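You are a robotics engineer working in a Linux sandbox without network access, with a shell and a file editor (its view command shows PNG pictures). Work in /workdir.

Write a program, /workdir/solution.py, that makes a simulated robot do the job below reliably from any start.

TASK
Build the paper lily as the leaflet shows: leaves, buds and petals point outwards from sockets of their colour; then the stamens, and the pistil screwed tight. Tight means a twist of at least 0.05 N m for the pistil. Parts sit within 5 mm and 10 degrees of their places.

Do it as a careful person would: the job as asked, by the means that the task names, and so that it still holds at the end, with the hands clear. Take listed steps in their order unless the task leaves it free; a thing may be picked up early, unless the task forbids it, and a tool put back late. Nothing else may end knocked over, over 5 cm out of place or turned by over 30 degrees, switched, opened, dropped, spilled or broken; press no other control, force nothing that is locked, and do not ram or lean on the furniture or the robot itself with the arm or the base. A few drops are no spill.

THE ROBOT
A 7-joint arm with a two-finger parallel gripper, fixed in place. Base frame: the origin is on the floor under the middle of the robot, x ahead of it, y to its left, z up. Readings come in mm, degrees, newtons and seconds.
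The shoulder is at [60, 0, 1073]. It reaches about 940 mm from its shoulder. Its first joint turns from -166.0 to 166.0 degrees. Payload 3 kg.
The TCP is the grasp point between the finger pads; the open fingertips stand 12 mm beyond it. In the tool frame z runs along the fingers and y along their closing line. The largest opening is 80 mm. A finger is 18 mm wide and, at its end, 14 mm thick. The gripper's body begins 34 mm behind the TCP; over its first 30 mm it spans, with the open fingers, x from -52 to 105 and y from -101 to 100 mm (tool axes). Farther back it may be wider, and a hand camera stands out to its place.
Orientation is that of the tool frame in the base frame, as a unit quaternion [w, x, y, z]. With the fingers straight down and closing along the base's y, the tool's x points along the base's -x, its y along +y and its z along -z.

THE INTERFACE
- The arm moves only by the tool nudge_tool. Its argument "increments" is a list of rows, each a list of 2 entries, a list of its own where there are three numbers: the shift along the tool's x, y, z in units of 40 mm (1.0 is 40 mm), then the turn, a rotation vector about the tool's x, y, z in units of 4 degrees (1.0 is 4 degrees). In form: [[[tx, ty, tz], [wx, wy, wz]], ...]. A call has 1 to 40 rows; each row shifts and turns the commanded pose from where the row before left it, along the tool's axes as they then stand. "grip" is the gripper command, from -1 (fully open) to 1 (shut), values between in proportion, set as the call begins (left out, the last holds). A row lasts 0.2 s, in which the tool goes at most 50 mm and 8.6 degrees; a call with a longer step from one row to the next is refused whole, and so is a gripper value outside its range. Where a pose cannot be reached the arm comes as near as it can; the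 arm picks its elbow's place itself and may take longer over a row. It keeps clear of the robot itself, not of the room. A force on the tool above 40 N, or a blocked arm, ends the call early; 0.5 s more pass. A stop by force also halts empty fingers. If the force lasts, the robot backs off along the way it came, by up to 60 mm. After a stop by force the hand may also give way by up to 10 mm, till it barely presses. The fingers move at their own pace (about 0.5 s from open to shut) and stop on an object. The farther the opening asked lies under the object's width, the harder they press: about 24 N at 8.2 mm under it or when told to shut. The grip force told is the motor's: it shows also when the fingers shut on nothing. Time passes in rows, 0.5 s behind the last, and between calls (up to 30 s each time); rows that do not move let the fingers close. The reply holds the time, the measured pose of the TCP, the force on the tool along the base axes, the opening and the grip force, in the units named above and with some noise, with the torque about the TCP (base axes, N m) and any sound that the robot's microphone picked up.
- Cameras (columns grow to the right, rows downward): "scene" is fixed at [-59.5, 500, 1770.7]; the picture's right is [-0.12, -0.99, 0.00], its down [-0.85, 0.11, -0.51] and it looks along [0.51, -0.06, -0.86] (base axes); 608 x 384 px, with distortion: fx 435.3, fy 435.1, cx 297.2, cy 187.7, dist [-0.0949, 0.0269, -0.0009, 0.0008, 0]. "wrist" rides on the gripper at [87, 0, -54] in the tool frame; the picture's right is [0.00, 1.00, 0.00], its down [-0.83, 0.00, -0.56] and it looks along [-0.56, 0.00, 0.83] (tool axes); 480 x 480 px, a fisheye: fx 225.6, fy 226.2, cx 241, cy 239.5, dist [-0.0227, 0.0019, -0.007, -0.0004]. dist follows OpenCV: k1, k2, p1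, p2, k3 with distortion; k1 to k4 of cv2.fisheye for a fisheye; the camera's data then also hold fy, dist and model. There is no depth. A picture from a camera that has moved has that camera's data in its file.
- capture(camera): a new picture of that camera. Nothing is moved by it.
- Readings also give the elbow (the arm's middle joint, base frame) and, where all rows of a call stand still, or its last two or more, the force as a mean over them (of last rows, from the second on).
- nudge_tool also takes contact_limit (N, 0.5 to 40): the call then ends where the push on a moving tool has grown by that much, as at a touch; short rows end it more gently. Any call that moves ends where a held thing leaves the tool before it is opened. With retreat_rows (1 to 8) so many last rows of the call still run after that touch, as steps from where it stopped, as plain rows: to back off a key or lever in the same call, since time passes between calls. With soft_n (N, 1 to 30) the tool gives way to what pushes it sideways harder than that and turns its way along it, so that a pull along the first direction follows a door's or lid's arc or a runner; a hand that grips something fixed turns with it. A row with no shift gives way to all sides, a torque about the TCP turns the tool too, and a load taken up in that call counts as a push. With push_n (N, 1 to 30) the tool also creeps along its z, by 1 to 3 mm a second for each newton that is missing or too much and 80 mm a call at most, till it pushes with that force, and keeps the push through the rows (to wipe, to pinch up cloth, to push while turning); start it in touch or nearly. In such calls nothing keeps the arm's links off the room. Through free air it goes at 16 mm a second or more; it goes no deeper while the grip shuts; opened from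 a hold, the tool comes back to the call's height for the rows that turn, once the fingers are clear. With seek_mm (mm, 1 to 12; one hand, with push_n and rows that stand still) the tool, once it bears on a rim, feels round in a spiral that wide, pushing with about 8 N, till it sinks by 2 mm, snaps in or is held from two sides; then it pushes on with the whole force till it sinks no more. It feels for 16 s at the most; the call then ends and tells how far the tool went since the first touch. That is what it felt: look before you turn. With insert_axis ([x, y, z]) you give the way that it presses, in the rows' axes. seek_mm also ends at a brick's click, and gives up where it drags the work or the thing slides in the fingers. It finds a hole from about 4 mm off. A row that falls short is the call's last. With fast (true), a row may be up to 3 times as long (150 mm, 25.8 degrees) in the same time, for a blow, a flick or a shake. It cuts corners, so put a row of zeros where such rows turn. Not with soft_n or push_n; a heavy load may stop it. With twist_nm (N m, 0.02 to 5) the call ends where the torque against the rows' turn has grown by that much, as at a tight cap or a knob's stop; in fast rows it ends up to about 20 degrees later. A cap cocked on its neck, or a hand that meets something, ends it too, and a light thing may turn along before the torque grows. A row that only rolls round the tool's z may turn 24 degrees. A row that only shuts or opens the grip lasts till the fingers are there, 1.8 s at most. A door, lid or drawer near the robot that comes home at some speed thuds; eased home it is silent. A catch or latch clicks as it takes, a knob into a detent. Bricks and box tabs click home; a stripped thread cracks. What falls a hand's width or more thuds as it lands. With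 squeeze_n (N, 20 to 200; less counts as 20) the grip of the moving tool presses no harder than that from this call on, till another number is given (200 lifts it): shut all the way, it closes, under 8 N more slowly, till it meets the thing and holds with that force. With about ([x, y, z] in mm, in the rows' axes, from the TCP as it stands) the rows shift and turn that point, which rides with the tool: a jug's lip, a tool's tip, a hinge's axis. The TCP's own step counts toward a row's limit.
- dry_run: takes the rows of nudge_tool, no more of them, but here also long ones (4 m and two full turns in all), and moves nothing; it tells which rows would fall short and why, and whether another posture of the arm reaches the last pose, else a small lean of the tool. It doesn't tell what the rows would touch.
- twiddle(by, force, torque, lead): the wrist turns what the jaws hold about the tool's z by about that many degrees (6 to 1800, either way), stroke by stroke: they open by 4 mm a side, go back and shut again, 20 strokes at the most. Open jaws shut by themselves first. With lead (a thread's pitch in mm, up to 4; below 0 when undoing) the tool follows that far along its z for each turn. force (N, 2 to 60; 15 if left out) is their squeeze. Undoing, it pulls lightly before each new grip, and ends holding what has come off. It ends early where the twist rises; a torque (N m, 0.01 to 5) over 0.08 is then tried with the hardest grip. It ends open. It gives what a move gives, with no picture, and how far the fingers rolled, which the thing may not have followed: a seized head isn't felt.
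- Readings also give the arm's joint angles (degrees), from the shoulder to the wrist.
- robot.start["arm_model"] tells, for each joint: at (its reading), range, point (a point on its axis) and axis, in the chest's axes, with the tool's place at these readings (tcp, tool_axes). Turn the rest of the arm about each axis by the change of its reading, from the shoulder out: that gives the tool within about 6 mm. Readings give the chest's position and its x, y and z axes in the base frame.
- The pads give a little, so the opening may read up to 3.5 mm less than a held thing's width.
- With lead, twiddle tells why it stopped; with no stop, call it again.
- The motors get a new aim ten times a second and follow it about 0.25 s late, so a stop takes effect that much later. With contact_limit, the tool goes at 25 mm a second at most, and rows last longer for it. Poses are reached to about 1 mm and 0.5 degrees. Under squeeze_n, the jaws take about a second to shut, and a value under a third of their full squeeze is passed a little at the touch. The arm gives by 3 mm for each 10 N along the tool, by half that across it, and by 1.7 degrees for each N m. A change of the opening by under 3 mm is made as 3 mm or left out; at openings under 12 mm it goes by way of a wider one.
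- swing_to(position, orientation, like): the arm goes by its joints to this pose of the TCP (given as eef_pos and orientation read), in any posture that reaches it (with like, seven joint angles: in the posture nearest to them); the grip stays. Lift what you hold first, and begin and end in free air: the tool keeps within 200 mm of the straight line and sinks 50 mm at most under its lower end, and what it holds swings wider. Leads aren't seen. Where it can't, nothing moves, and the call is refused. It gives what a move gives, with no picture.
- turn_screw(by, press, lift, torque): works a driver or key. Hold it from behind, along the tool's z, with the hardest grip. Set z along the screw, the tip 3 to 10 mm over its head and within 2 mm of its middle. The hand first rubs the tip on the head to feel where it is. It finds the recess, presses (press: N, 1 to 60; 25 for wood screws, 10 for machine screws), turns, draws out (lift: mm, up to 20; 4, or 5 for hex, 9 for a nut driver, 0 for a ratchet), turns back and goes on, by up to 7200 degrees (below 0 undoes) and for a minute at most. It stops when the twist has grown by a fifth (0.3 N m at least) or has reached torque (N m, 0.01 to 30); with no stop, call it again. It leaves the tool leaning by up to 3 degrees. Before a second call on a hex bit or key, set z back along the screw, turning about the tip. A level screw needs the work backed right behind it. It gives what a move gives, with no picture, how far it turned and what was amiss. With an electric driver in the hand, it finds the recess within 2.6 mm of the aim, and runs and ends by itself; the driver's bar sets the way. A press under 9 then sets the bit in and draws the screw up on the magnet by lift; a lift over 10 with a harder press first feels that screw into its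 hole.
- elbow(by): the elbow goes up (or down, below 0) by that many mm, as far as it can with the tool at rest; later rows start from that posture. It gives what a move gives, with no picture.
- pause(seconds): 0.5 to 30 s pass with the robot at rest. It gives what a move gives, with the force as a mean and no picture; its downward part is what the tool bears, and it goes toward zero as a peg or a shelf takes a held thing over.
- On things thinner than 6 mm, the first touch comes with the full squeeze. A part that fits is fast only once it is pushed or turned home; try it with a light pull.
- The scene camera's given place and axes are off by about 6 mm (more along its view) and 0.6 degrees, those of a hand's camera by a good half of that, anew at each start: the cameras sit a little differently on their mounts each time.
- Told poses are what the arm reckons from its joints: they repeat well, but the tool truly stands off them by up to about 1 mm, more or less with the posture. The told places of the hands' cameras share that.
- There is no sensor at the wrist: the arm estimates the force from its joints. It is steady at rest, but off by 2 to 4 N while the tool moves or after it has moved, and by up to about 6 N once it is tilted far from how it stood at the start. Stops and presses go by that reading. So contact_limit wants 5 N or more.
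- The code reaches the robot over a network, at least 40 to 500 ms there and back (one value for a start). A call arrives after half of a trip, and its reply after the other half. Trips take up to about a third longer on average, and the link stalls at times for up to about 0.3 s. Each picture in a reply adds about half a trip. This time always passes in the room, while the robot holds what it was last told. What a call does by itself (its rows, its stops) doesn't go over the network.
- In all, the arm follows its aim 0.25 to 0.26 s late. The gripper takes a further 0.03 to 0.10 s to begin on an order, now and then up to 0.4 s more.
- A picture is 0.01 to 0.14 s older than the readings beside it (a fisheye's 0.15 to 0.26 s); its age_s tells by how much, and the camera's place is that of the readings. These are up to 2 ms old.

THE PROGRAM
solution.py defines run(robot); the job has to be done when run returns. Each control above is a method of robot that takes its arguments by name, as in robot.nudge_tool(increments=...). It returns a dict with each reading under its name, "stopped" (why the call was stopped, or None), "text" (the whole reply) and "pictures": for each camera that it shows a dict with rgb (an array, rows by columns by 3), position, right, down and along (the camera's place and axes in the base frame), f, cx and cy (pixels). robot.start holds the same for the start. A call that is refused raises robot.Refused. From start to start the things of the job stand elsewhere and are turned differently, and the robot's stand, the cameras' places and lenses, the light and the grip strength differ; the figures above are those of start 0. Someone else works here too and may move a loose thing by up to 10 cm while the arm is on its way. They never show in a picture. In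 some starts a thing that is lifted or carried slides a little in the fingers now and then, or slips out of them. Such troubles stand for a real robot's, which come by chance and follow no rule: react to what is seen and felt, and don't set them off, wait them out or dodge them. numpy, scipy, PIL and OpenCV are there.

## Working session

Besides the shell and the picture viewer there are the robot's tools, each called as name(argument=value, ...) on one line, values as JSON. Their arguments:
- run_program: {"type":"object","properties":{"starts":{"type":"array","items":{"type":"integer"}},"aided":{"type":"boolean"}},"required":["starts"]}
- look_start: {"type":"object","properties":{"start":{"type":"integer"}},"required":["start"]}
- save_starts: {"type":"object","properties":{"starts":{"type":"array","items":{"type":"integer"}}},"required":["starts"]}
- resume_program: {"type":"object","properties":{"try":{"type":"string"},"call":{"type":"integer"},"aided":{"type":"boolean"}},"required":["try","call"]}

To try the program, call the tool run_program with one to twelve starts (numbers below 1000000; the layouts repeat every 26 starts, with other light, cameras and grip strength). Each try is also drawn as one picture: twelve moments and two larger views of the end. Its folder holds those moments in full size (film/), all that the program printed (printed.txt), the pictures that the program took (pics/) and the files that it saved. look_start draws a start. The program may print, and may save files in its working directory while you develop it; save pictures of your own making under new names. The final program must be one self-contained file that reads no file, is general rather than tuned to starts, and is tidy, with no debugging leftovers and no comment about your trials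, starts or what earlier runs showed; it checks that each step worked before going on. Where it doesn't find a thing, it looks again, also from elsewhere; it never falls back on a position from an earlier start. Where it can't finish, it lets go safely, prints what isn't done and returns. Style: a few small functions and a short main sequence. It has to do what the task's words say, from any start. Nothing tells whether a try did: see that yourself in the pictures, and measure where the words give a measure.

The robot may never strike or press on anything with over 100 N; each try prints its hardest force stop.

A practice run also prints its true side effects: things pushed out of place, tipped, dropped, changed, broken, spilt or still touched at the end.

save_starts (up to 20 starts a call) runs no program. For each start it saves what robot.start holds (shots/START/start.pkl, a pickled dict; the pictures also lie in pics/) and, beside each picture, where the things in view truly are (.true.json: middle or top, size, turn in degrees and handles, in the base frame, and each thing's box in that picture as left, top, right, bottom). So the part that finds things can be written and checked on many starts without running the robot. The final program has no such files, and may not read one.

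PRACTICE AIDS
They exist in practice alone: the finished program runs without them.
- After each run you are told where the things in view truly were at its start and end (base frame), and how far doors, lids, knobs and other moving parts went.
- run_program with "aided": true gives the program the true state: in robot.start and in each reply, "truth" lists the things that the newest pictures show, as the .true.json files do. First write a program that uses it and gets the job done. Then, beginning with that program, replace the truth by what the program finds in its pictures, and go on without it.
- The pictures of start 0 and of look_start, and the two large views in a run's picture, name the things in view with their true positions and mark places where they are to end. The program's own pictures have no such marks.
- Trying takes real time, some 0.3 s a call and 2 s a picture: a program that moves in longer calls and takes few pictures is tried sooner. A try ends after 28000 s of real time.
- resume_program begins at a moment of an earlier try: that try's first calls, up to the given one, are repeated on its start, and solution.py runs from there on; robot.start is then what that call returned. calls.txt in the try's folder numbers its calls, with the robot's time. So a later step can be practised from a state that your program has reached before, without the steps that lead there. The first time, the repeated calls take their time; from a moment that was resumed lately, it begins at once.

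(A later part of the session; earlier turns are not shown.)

```bash
cd /workdir && ls . src dev && wc -l src/*.py && cat src/p0_head.py src/p1_shapes.py
```

```text
.:
data
dev
pics
py
runs
shots
solution.py
src
start0
tmp

dev:
base.py
c1.py
cam.py
data.py
e1.py
e2.py
e3.py
e4.py
e5.py
e6.py
e7.py
e8.py
e9.py
fit.py
lib.py
mont.py
tfind.py
tplan.py
xbase.py

src:
p0_head.py
p1_shapes.py
p2_vision.py
p3_arm.py
p4_plan.py
   87 src/p0_head.py
  168 src/p1_shapes.py
  337 src/p2_vision.py
  140 src/p3_arm.py
  149 src/p4_plan.py
  881 total
"""Builds the paper lily. Lengths are in mm, angles in degrees, poses are 4 x 4 matrices."""
from dataclasses import dataclass, field
from functools import cached_property, lru_cache
from itertools import product

import cv2
import numpy as np
from scipy import ndimage
from scipy.spatial import ConvexHull, cKDTree
from scipy.spatial.transform import Rotation

TABLE = 740.0
SHOULDER = np.array([60.0, 0.0, 1073.0])
X, Y, Z = np.eye(3)


class Trouble(Exception):
    """A step did not work out; the caller looks again and retries."""


# ---------------------------------------------------------------- poses

def unit(vector):
    return np.asarray(vector, float) / np.linalg.norm(vector)


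def shift(*offset):
    pose = np.eye(4)
    pose[:3, 3] = np.hstack(offset)
    return pose


def turn(axis, angle):
    pose = np.eye(4)
    pose[:3, :3] = cv2.Rodrigues(np.radians(angle) * np.asarray(axis, float))[0]
    return pose


def apply(pose, points):
    return np.asarray(points) @ pose[:3, :3].T + pose[:3, 3]


def inverse(pose):
    return np.linalg.inv(pose)


def placed(pose, position):
    """The orientation of a pose at another position."""
    return shift(np.asarray(position) - pose[:3, 3]) @ pose


def twisted(pose, twist):
    """A pose shifted by twist[:3] and turned about its own origin by twist[3:]."""
    return placed(turn(twist[3:], 1) @ pose, pose[:3, 3] + twist[:3])


def difference(pose, other):
    """The twist that takes a pose to another."""
    rotation = Rotation.from_matrix(other[:3, :3] @ pose[:3, :3].T)
    return np.r_[other[:3, 3] - pose[:3, 3], rotation.as_rotvec(degrees=True)]


def apart(pose, other):
    """Distance and angle between two poses."""
    return np.linalg.norm(difference(pose, other).reshape(2, 3), axis=1)


def tilt(pose):
    return np.degrees(np.arccos(np.clip(pose[2, 2], -1, 1)))


def azimuth(vector):
    return np.degrees(np.arctan2(vector[1], vector[0]))


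def heading(angle):
    return turn(Z, angle)[:3, 0]


def radius(position):
    return np.linalg.norm((position - SHOULDER)[..., :2], axis=-1)


def downward(camera_side, lean=0.0):
    """A tool that points down, leaning its fingers towards the camera's side."""
    return turn(Z, camera_side) @ turn(Y, -lean) @ turn(X, 180)



# ---------------------------------------------------------------- shapes

def box(low, high):
    return np.array(list(product(*zip(low, high))), float)


def pillar(width, bottom, top):
    return box((-width / 2, -width / 2, bottom), (width / 2, width / 2, top))


def prism(outline, left, right):
    """A body with the given outline in x and z."""
    return np.array([(x, y, z) for x, z in outline for y in (left, right)], float)


def spindle(start, end, radii, stations=(0, 1), sides=12):
    """A round body with the given radii at fractions of its length."""
    along = np.subtract(end, start)
    across = unit(np.cross(along, (0.1, 1, 0.01)))
    ring = np.array([turn(unit(along), 360 * side / sides)[:3, :3] @ across for side in range(sides)])
    return np.vstack([start + station * along + size * ring for station, size in np.broadcast(stations, radii)])


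def drum(size, bottom, top, sides=16):
    return spindle(bottom * Z, top * Z, size, sides=sides)


def blade(root, length, slope, belly, widths, lifts):
    """The facets of a bent sheet that grows along x, with its rims lifted."""
    stations = [0, 6, 14, 25, 37, 50, 62, 74, 84, 93, 100]
    angles = np.radians(np.polyval(slope, (np.arange(101) + 0.5) / 100))
    ahead = np.outer(np.cos(angles), X) + np.outer(np.sin(angles), Z)
    spine = root + (np.cumsum(ahead, 0) - ahead)[stations] * length / 100
    sideways = np.outer([*widths, 0.3], Y)
    upwards = np.cross(ahead[stations], Y) * np.c_[[*lifts, 0]]
    section = ((-1, 1), (-0.5, belly), (0, 0), (0.5, belly), (1, 1))
    grid = np.stack([spine + side * sideways + lift * upwards for side, lift in section], 1)
    return [grid[i:i + 2, j:j + 2].reshape(4, 3) for i in range(10) for j in range(4)]


class Shape:
    """A thing as groups of convex pieces with their colour, listed from the bottom up."""

    def __init__(self, name, *groups, grain=1.5):
        self.name, self.grain = name, grain
        self.colours = np.array([colour for colour, pieces in groups for _ in pieces])
        self.groups = np.array([index + 1 for index, (_, pieces) in enumerate(groups) for _ in pieces])
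        self.pieces = [piece for _, pieces in groups for piece in pieces]
        self.corners = np.vstack(self.pieces)

    @cached_property
    def facets(self):
        """Triangles, their normals scaled by the area that they can show, and their colours."""
        triangles, shares, colours = [], [], []
        for piece, colour in zip(self.pieces, self.colours):
            faces = [[0, 1, 2], [1, 2, 3]] if len(piece) == 4 else ConvexHull(piece).simplices
            triangles += list(piece[faces])
            shares += [0.5 if len(piece) == 4 else 0.25] * len(faces)
            colours += [colour] * len(faces)
        a, b, c = np.swapaxes(triangles, 0, 1)
        return np.array(triangles), np.cross(b - a, c - a) * np.c_[shares], np.array(colours)

    @cached_property
    def probes(self):
        """A few points spread evenly over the surface, with their normals, scaled to a total of 1, and their colours."""
        triangles, normals, colours = self.facets
        areas = np.linalg.norm(normals, axis=1)
        picks = np.searchsorted(np.cumsum(areas), np.linspace(0.002, 0.998, 200) * areas.sum())
        points = np.einsum("nk,nkd->nd", np.random.default_rng(0).dirichlet([1, 1, 1], 200), triangles[picks])
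        return points, normals[picks] / areas[picks, None] / 200, colours[picks]

    @cached_property
    def skin(self):
        """Points all over the surface, for checking clearances."""
        points = []
        for a, b, c in self.facets[0]:
            steps = int(np.linalg.norm([b - a, c - a, c - b], axis=1).max() / self.grain) + 1
            i, j = np.triu_indices(steps + 1)
            points.append(a + np.outer(i / steps, b - a) + np.outer(1 - j / steps, c - a))
        points = np.vstack(points)
        return points[np.unique(np.round(points / self.grain), axis=0, return_index=True)[1]]

    @cached_property
    def middle(self):
        return self.probes[0].mean(0)


# Parts have their origin in the collar above the peg, x towards their tip and z up along the peg.
PEG = [pillar(5.9, -13.9, -3.1), pillar(8.6, -3.1, 3.1)]
LEAF = Shape("leaf", ("green", PEG + blade(
    (4.5, 0, 0.6), 106.9, (-46.7, 26.4, 11.6), 0.4, (4.3, 7.6, 10.4, 13.3, 15.0, 15.4, 14.0, 11.3, 7.9, 3.7),
    (3.0, 4.8, 6.7, 7.3, 8.7, 9.6, 9.3, 5.8, 4.4, 2.6))))
PINK = Shape("pink petal", ("pink", PEG + blade(
    (2.3, 0, 0.7), 97.0, (-10.2, -28.6, 29.8), 0.3, (2.4, 8.3, 13.1, 17.7, 21.6, 22.9, 20.8, 17.1, 12.4, 6.5),
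    (0.7, 1.5, 2.5, 3.1, 3.2, 5.2, 5.0, 3.3, 2.5, 1.3))))
RED = Shape("red petal", ("red", PEG + blade(
    (3.0, 0, 0.8), 96.3, (-60.6, 4.0, 34.5), 0.2, (4.0, 8.9, 14.1, 19.4, 24.3, 27.1, 25.1, 20.4, 15.1, 7.7),
    (1.1, 2.2, 3.8, 5.1, 5.6, 7.5, 8.3, 5.8, 4.0, 2.3))))
BUD = Shape(
    "bud", ("lime", [spindle((0.4, 0, 2), (8.2, 0, 9.5), 2.2), spindle((8.2, 0, 9.5), (31.2, 0, 16.5), 2.2)]),
    ("yellow", PEG + [spindle((31.2, 0, 16.5), (82.8, 0, 33), (1.2, 3.5, 6.5, 7.7, 8.9, 8.5, 7.9, 5.8, 4.0, 0.8),
                              (0, 0.06, 0.15, 0.28, 0.42, 0.56, 0.7, 0.82, 0.92, 1))]))
STAMENS = Shape("stamen ring", ("lime", [drum(7, 0, 12.7)]), ("orange", [
    apply(turn(Z, angle), spindle((21, -5.9, 49.7), (21, 5.9, 49.7), 2.1, sides=6)) for angle in range(0, 360, 60)]))
PISTIL = Shape("pistil", ("lime", [
    spindle(0 * Z, 18.9 * Z, (5.1, 5.1, 3), (0, 0.73, 1)), drum(3, 18.9, 50.2),
    spindle(50.2 * Z, 68.1 * Z, (3, 7.9, 7.9, 5.5), (0, 0.28, 0.88, 1))]))

# Where the parts end, in the frame of the stand, in the leaflet's order.
SEATS = {shape: [turn(Z, angle) @ shift(offset, 0, height) for angle in angles] for shape, offset, height, angles in (
    (LEAF, 48, 36.6, (90, 210, 330)), (BUD, 48, 36.6, (30, 150)), (PINK, 21, 109.6, (90, 210, 330)),
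    (RED, 18, 116.1, (30, 150, 270)), (STAMENS, 0, 113, (0,)), (PISTIL, 0, 128, (0,)))}


def sockets(shape, depth):
    return [apply(seat, pillar(11.3, -3.1 - depth, -3.1)) for seat in SEATS[shape]]


def holes(*shapes):
    return [apply(seat, pillar(6.8, -3.2, -3.1)) for shape in shapes for seat in SEATS[shape]]


STAND = Shape(
    "stand", ("stone", [drum(68, 0, 22, 48)]), ("green", sockets(LEAF, 11.5)), ("yellow", sockets(BUD, 11.5)),
    ("dark", holes(LEAF, BUD)), ("green", [drum(5.6, 22, 88), drum(28, 88, 94, 32), drum(7.5, 94, 113)]),
    ("pink", sockets(PINK, 12.5)), ("dark", holes(PINK)), ("crimson", sockets(RED, 19)), ("dark", holes(RED)),
    ("stone", [drum(2.7, 113, 138)]))
BOARD = Shape("board", ("wood", [box((-115, -105, 0), (115, 105, 10))]), grain=4)
HOLDER = Shape("holder", ("wood", [pillar(11.3, -14.1, -3.1)]), ("dark", [pillar(6.8, -3.2, -3.1)]))
LEAFLET = Shape("leaflet", ("stone", [prism([(-96, 0), (96, 0), (0, 268)], -210, 210)]), grain=7)


@dataclass(eq=False)
class Thing:
    shape: Shape
    pose: np.ndarray

    @property
    def middle(self):
        return apply(self.pose, self.shape.middle)

    @property
    def skin(self):
        return apply(self.pose, self.shape.skin)


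def both_fingers(opening, *pieces):
    return [(piece + opening / 2 * Y) * (1, side, 1) for piece in pieces for side in (1, -1)]


def pads(opening):
    """The black pads as the camera sees them, in the tool frame."""
    outline = np.array([(-9.3, -5.2), (9.3, -5.2), (9.3, 8.26), (5.4, 12.16), (-5.4, 12.16), (-9.3, 8.26)])
    pad = np.vstack([prism(outline, 0.84, 9), prism(outline * 0.946 + (0, 0.19), 0, 0)])
    return Shape("pads", ("dark", both_fingers(opening, pad)))


def fingers(opening):
    knuckle = [(x, y, z) for x in (-10, 10) for y, z in ((4, -6), (14.5, -6), (8, -35), (27, -35), (26, -22))]
    return both_fingers(opening, box((-9, 0, -6), (9, 14, 12.2)), np.array(knuckle, float))


# The rest of the hand: body, connector, camera, the camera's bracket, flange and wrist.
PALM = [prism([(-21, -34.7), (21, -34.7), (28, -60), (-28, -60), (28, -100), (-28, -100)], -102, 102),
        box((-52, -17, -82), (-25, 17, -45)), prism([(100, -53), (116, -72), (93, -87), (77, -68)], -15, 15),
        prism([(25, -92), (80, -67), (88, -82), (25, -110)], -6, 6), drum(40, -115, -100, 8), drum(52, -270, -115, 8)]
```

```bash
cd /workdir && cat src/p2_vision.py
```

```text
# ---------------------------------------------------------------- pictures

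# Typical values of log(blue / green) and log(red / green) under white light.
HUES = {"table": [(0.11, -0.13), (0.0, -0.13)], "white": [(0, 0), (-0.08, 0.04)],
        "wood": [(-0.2, 0.05), (-0.22, 0.16), (-0.38, 0.2)], "yellow": [(-0.5, 0.03), (-0.7, 0.1)],
        "green": [(-0.55, -0.4), (-0.3, -0.3)], "lime": [(-0.38, -0.13), (-0.22, -0.12)],
        "pink": [(0.11, 0.11), (0.18, 0.35), (0, 0.25)], "red": [(0.22, 0.7), (0, 0.6)],
        "orange": [(-0.42, 0.45), (-0.25, 0.35)]}
# How far each hue speaks for a colour.
COLOURS = {"table": {"table": 1}, "wood": {"wood": 1}, "stone": {"white": 1}, "crimson": {"red": 1},
           "orange": {"orange": 1, "pink": 0.8, "red": 0.6, "wood": 0.3}, "green": {"green": 1, "lime": 0.8}, "lime": {"lime": 1, "green": 0.9, "yellow": 0.4},
           "yellow": {"yellow": 1, "lime": 0.4}, "pink": {"pink": 1, "white": 0.5},
           "red": {"red": 1, "pink": 0.6, "white": 0.35}, "blush": {"pink": 1, "red": -2}}


@lru_cache
def palette(colour):
    """How much each chroma looks like a colour, as a table."""
    chromas = np.moveaxis(np.mgrid[-64:64, -64:64], 0, -1) / 50
    nearness = {name: sum(np.exp(-((chromas - hue) ** 2).sum(-1) / 0.007) for hue in hues)
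                for name, hues in HUES.items()}
    likeness = sum(share * nearness[name] for name, share in COLOURS[colour].items()) / sum(nearness.values())
    return likeness.astype(np.float32)


def lookup(layer, pixels):
    flat = np.float32(pixels).reshape(-1, pixels.shape[-2], 2)
    return cv2.remap(layer, flat, None, cv2.INTER_LINEAR).reshape(pixels.shape[:-1] + layer.shape[2:])


class Camera:
    """The fisheye on the wrist."""

    def __init__(self, picture, tool):
        self.focus, self.centre = np.array([[picture["f"], picture["fy"]], [picture["cx"], picture["cy"]]])
        self.lens = [*picture["dist"][::-1], 1]
        told = shift(picture["position"])
        told[:3, :3] = Rotation.from_matrix(np.c_[picture["right"], picture["down"], picture["along"]]).as_matrix()
        self.mount = self.told = inverse(tool) @ told
        white = np.median(picture["rgb"][420:460, 200:280], axis=(0, 1))  # the gripper's body
        self.gain = np.float32(white[1] / white)
        offsets = (np.indices(picture["rgb"].shape[1::-1]).T - self.centre) / self.focus
        angles = np.linalg.norm(offsets, axis=-1, keepdims=True)
        rays = np.dstack([offsets * np.sinc(angles / np.pi), np.cos(angles)]) @ self.told[:3, :3].T
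        self.open = (angles[..., 0] < 1.0) & (rays[..., 2] > -0.38 * rays[..., 0])

    def pixels(self, points):
        """Where points in the camera's frame show."""
        across = np.hypot(points[..., 0], points[..., 1]) + 1e-9
        angle = np.minimum(np.arctan2(across, points[..., 2]), 1.5)
        return points[..., :2] * (angle * np.polyval(self.lens, angle ** 2) / across)[..., None] * self.focus + self.centre

    def outline(self, shape, pose):
        """Points on the borders between a shape's colours: their places on it, normals and colours."""
        pixels = self.pixels(apply(pose, shape.corners))
        fine = (pixels - pixels.min(0) + 4) * 3
        drawing = np.zeros(np.int32(fine.max(0)[::-1] + 13), np.uint8)
        sides, first = [], 0
        for index, piece in enumerate(shape.pieces):
            hull = first + cv2.convexHull(np.float32(fine[first:first + len(piece)]), returnPoints=False)[:, 0]
            cv2.fillConvexPoly(drawing, np.int32(fine[hull] * 16), int(shape.groups[index]), 8, 4)
            sides.append(np.c_[hull, np.roll(hull, -1), np.full(len(hull), index)])
            first += len(piece)
        starts, ends, owners = np.vstack(sides).T
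        runs = fine[ends] - fine[starts]
        lengths = np.linalg.norm(runs, axis=1) + 1e-9
        marks = np.arange(1, lengths.sum(), 5)
        side = np.searchsorted(np.cumsum(lengths), marks)
        share = (1 - (np.cumsum(lengths)[side] - marks) / lengths[side])[:, None]
        normals = runs[side, ::-1] * (1, -1) / lengths[side, None]
        probes = np.int32(fine[starts[side]] + runs[side] * share + np.multiply.outer([-3, -1, 2, 6], normals) + 0.5)
        inside = drawing[probes[..., 1], probes[..., 0]] == shape.groups[owners[side]]
        keep = inside[0] & inside[1] & ~inside[2] & ~inside[3]
        points = shape.corners[starts[side]] * (1 - share) + shape.corners[ends[side]] * share
        return points[keep], normals[keep], shape.colours[owners[side]][keep]


class View:
    """A picture with the pose of the tool that took it."""

    def __init__(self, camera, rgb, tool, opening):
        self.camera, self.tool, self.opening = camera, tool, opening
        image = rgb * camera.gain
        self.image = np.where(rgb > 250, np.maximum(image, image[..., 1:2]), image)
        logs = np.log(cv2.GaussianBlur(self.image, (0, 0), 0.7) + 12)
        self.chroma = np.uint8(np.clip((logs[..., [2, 0]] - logs[..., 1:2]) * 50 + 64.5, 0, 127))
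        self.layers = {"dark": np.clip((160 - self.image.mean(-1)) / 120, 0, 1)}
        self.visible, self.unexplained = np.float32(camera.open), np.float32(camera.open)
        self.blot(self.visible, fingers(opening), tool)

    def pose(self, mount=None):
        return self.tool @ (self.camera.mount if mount is None else mount)

    def pixels(self, points):
        return self.camera.pixels(apply(inverse(self.pose()), points))

    def blot(self, mask, pieces, pose):
        """Clears what these pieces cover in a mask."""
        for piece in pieces:
            hull = cv2.convexHull(np.int32(self.pixels(apply(pose, piece)) + 0.5))
            cv2.fillConvexPoly(mask, hull, 0)
            cv2.polylines(mask, [hull], True, 0, 3)

    def layer(self, colour):
        if colour not in self.layers:
            self.layers[colour] = palette(colour)[self.chroma[..., 0], self.chroma[..., 1]]
        return self.layers[colour]

    def edges(self, shape, pose, reach):
        """For points on a shape's outline, the edge within reach: points, normals, edge pixels and weights."""
        points, normals, colours = self.camera.outline(shape, pose)
        pixels = self.camera.pixels(apply(pose, points))
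        seen = self.camera.open if shape.name == "pads" else self.visible
        keep = lookup(np.float32(seen), np.r_[pixels, [[0, 0]]])[:-1] > 0.99
        points, normals, colours, pixels = points[keep], normals[keep], colours[keep], pixels[keep]
        if not len(points):
            return points, normals, pixels, np.zeros(0)
        steps = np.arange(-reach - 2.5, reach + 2.6, 0.5)
        lines = pixels[:, None] + normals[:, None] * steps[:, None]
        image, likeness = lookup(self.image, lines), np.zeros(lines.shape[:2])
        for colour in set(colours):
            likeness[colours == colour] = lookup(self.layer(colour), lines[colours == colour])
        slope = np.linalg.norm(image[:, 6:-4] - image[:, 4:-6], axis=2)
        drop = np.clip((likeness[:, :-10] + likeness[:, 2:-8] - likeness[:, 8:-2] - likeness[:, 10:]) / 1.2, 0.02, 1)
        merit = slope * drop * np.exp(-0.5 * (steps[5:-5] / reach) ** 2)
        rows, best = np.arange(len(points)), merit.argmax(1)
        for _ in range(2):
            best = np.clip(best, 1, slope.shape[1] - 2)
            before, top, after = (slope[rows, best + step] for step in (-1, 0, 1))
            offset = steps[5:-5][best] + np.clip((before - after) / np.minimum(before - 2 * top + after, -1e-6) / 4, -1, 1)
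            best = best + np.argmax([before, top, after], 0) - 1
        return points, normals, pixels + normals * offset[:, None], np.clip(merit.max(1) / 10, 0, 1)


# ---------------------------------------------------------------- fitting shapes to pictures

def align(scene, doubt, reaches):
    """Finds the unknowns with which the outlines lie on the edges, and the share of outline that does.

    scene(unknowns) lists (view, shape, pose in the camera); doubt tells how far each unknown may be from 0.
    """
    unknowns = np.zeros(len(doubt))
    for reach in reaches:
        found = [view.edges(shape, pose, reach) for view, shape, pose in scene(unknowns)]
        sure = np.concatenate([weights for *_, weights in found])
        share = np.concatenate([np.full(len(weights), 25 / max(len(weights), 25)) for *_, weights in found])

        def misses(values):
            return np.concatenate([((view.camera.pixels(apply(pose, points)) - targets) * normals).sum(1)
                                   for (view, _, pose), (points, normals, targets, _) in zip(scene(values), found)])

        miss = misses(unknowns)
        slopes = np.transpose([misses(unknowns + step) - miss for step in np.diag(doubt) / 1000]) * 1000
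        change, noise = np.zeros(len(doubt)), 0.25 * reach
        for _ in range(4):
            weighted = slopes.T * sure * share / (noise ** 2 + (miss + slopes @ change) ** 2)
            change = -np.linalg.solve(weighted @ slopes + np.eye(len(doubt)), weighted @ miss + unknowns / doubt)
        unknowns = unknowns + change * doubt
    return unknowns, (sure / (1 + misses(unknowns) ** 4)).sum() / max(len(sure), 30)


def refine(shape, pose, views, doubt=(6, 10), reaches=(6, 4, 3, 2, 1.5), frame=np.eye(4)):
    """The pose near a given one that fits the views best, and how well it does."""
    def scene(twist):
        return [(view, shape, inverse(view.pose()) @ frame @ twisted(pose, twist)) for view in views]
    twist, quality = align(scene, np.repeat(doubt, 6 // len(doubt)), reaches)
    return twisted(pose, twist), quality


def calibrate(camera, views, stand=None):
    """Finds how the camera really sits, from the pads and, if given, from the stand."""
    mount = camera.mount

    def scene(unknowns):
        moved = twisted(mount, unknowns[:6])
        seen = [(view, pads(view.opening), inverse(moved)) for view in views[:3]]
        return seen + [(view, STAND, inverse(view.pose(moved)) @ twisted(stand.pose, unknowns[6:]))
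                       for view in views if stand]
    reaches = (5, 3, 2, 1.5, 1.5) if stand else (16, 12, 8, 5, 3, 2, 1.5)
    unknowns, _ = align(scene, np.r_[4, 4, 4, 0.4, 0.4, 0.4, 4, 4, 1, 0.2, 0.2, 5], reaches)
    camera.mount = twisted(mount, unknowns[:6])
    if stand:
        stand.pose = twisted(stand.pose, unknowns[6:])


def agreement(shape, poses, views):
    """For many poses, the share of a shape that shows in its own colours, less the share that does not."""
    points, normals, colours = shape.probes
    total = 0
    for view in views:
        local = inverse(view.pose()) @ poses
        spots = points @ local[:, :3, :3].transpose(0, 2, 1) + local[:, None, :3, 3]
        pixels = view.camera.pixels(spots)
        facing = abs(np.einsum("pnd,pd->pn", normals @ local[:, :3, :3].transpose(0, 2, 1), spots[:, 0]))
        area = facing / np.linalg.norm(spots[:, :1], axis=2) * lookup(view.visible, pixels)
        for colour in set(colours):
            own = colours == colour
            total += (area[:, own] * (2 * lookup(view.layer(colour), pixels[:, own]) - 0.8)).sum(1)
    return total / len(views)


# What gives each part away: a patch's place on it, colour and size, and the heights at which it may be.
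MARKS = {RED: ((50, 0, 22), "crimson", 12, (12, 24, 40)), PINK: ((50, 0, 18), "blush", 12, (12, 24, 40)),
         LEAF: ((54, 0, 18), "green", 12, (12, 24, 40)), BUD: ((55, 0, 24), "yellow", 8, (9, 20, 32, 45)),
         PISTIL: ((0, 0, 60), "lime", 3, (8, 17, 60, 70)), STAMENS: ((0, 0, 9), "lime", 3, (9, 18))}


def search(shape, spot, views):
    """The best pose of a part whose mark lies about a spot, in any attitude, and how well it fits."""
    random, from_mark = np.random.default_rng(0), shift(np.negative(MARKS[shape][0]))
    attitudes = list(product(range(0, 360, 15), (-15, 15), range(0, 360, 30)))
    poses = np.tile(shift(spot), (len(attitudes), 1, 1))
    poses[:, :3, :3] = Rotation.from_euler("ZYX", attitudes, degrees=True).as_matrix()
    poses = poses[np.argsort(-agreement(shape, poses @ from_mark, views))[:40]]
    for size in np.geomspace(1, 0.2, 9):
        trials = np.repeat(poses, 12, 0)
        noise = random.normal(size=(len(trials), 6)) * size * (np.arange(len(trials)) % 12 > 0)[:, None]
        trials[:, :3, :3] = Rotation.from_rotvec(noise[:, 3:] * 0.2).as_matrix() @ trials[:, :3, :3]
        trials[:, :3, 3] += noise[:, :3] * 4
        scores = agreement(shape, trials @ from_mark, views).reshape(-1, 12)
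        poses = trials.reshape(-1, 12, 4, 4)[np.arange(len(scores)), scores.argmax(1)]
    starts = []
    for pose in poses[np.argsort(-scores.max(1))]:
        if len(starts) < 5 and all(apart(pose, other)[1] > 20 for other in starts):
            starts.append(pose)
    if shape in (STAMENS, PISTIL):
        starts += [shift(spot) @ turn(Z, yaw) for yaw in (0, 20, 40)]
    poses, qualities = zip(*(refine(shape, pose @ from_mark, views, reaches=(4, 3, 2, 1.5)) for pose in starts))
    best = np.argmax(qualities + agreement(shape, np.array(poses), views))
    return poses[best], qualities[best]


# ---------------------------------------------------------------- the table from above

CELL = 4
FLOOR_PLAN = np.moveaxis(np.mgrid[-200:1150:CELL, -450:1100:CELL, 0:1][..., 0], 0, -1).astype(float)


def plan_view(views, height, *colours):
    """Maps of how much the views agree on each colour at a height above the table."""
    totals, weights = 0, 1e-12
    for view in views:
        points = apply(inverse(view.pose()), FLOOR_PLAN + (TABLE + height) * Z)
        pixels = view.camera.pixels(points)
        weight = lookup(view.visible, pixels) / (points ** 2).sum(-1) ** 1.5
        totals = totals + weight * [lookup(view.layer(colour) * view.unexplained, pixels) for colour in colours]
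        weights = weights + weight
    return totals / weights


def footprint(points, margin):
    """The cells under the hull of some points, widened by a margin."""
    cells = np.zeros(FLOOR_PLAN.shape[:2], np.uint8)
    cv2.fillConvexPoly(cells, cv2.convexHull(np.int32((points - FLOOR_PLAN[0, 0])[:, 1::-1] / CELL + 0.5)), 1)
    if margin < 0:
        return ndimage.distance_transform_edt(cells) * CELL > -margin
    return ndimage.distance_transform_edt(1 - cells) * CELL <= margin


def peak(values):
    return np.unravel_index(values.argmax(), values.shape)


def scan(shape, contrast, yaws):
    """The flat pose in which a shape's rim has most contrast inside and least outside."""
    best, centre = [], np.array([70, 70])
    for yaw in yaws:
        corners = apply(turn(Z, yaw), shape.corners) + FLOOR_PLAN[tuple(centre)]
        inner, body, outer = (1.0 * footprint(corners, margin)[:141, :141] for margin in (-16, 0, 16))
        scores = cv2.filter2D(contrast, -1, 2 * body - inner - outer, borderType=cv2.BORDER_CONSTANT)
        best.append((scores.max(), yaw, peak(scores)))
    _, yaw, cell = max(best)
    return shift(FLOOR_PLAN[cell] + TABLE * Z) @ turn(Z, yaw)


def nearest(views, spot, count=4):
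    """The views that show a spot best."""
    def remoteness(view):
        hidden = 1 - lookup(view.visible, view.pixels(spot + box((-25, -25, 0), (25, 25, 0)))).mean()
        return np.linalg.norm(view.pose()[:3, 3] - spot) + 500 * hidden
    return sorted(views, key=remoteness)[:count]


def find_furniture(views):
    """The table top as a map, the leaflet and the boards."""
    table, white = plan_view(views, 0, "table", "stone")
    labels, _ = ndimage.label(ndimage.binary_opening(table > 0.6, iterations=3))
    top = footprint(FLOOR_PLAN[labels == np.bincount(labels[labels > 0]).argmax()], 0)
    leaflet, boards = Thing(LEAFLET, scan(LEAFLET, (white - table) * top, range(0, 180, 3))), []
    table, wood = plan_view(views, 10, "table", "wood")
    for _ in range(2):
        pose = scan(BOARD, (wood - table) * top, range(0, 180, 3))
        boards.append(Thing(BOARD, refine(BOARD, pose, nearest(views, pose[:3, 3]), (4, 4, 0.1, 0.01, 0.01, 2))[0]))
        wood[footprint(boards[-1].skin, 0)] = 0
    return top, leaflet, boards


def find_stand(views, area):
    table, wood = plan_view(views, 22, "table", "wood")
    pose = scan(STAND, (1 - 2 * table - wood) * area, [0])
    close = nearest(views, pose[:3, 3])
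    fits = [refine(STAND, pose @ turn(Z, yaw), close, (4, 4, 1, 0.1, 0.1, 15)) for yaw in range(0, 360, 30)]
    return max(fits, key=lambda fit: fit[1])


def find_holders(views, board):
    """The empty wooden sockets on a board, by their dark holes."""
    dark = plan_view(views, 20, "dark")[0]
    contrast = (dark - ndimage.median_filter(dark, 7)) * footprint(board.skin, -14)
    peaks = (contrast == ndimage.maximum_filter(contrast, 7)) & (contrast > 0.22)
    fits = [refine(HOLDER, placed(board.pose, spot + (TABLE + 24.1) * Z), nearest(views, spot + TABLE * Z),
                   (3, 3, 0.5, 0.01, 0.01, 0.01), (3, 2, 1.5)) for spot in FLOOR_PLAN[peaks]]
    return [Thing(HOLDER, pose) for pose, quality in fits if quality > 0.24]


def find_parts(shape, count, views, area):
    """Up to so many loose parts of one shape within an area of the map."""
    _, colour, size, heights = MARKS[shape]
    votes = np.array([ndimage.gaussian_filter(plan_view(views, height, colour)[0] * area, size / CELL)
                      for height in heights])
    fits = []
    for _ in range(count + 4):
        level, *cell = peak(votes)
        if votes[level][tuple(cell)] < 0.08 or sum(quality > 0.75 for _, quality in fits) == count:
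            break
        spot = FLOOR_PLAN[tuple(cell)] + (TABLE + heights[level]) * Z
        pose, quality = search(shape, spot, nearest(views, spot))
        votes[:, footprint(spot[None], 2 * size + 8)] = 0
        if quality > 0.3 and all(np.linalg.norm(apply(pose - other, shape.middle)) > 15 for other, _ in fits):
            fits.append((pose, quality))
            votes[:, footprint(apply(pose, shape.corners), 8)] = 0
    parts = [Thing(shape, pose) for pose, _ in sorted(fits, key=lambda fit: -fit[1])[:count]]
    for view, part in product(views, parts):
        view.blot(view.unexplained, shape.pieces, part.pose)
    return parts
```

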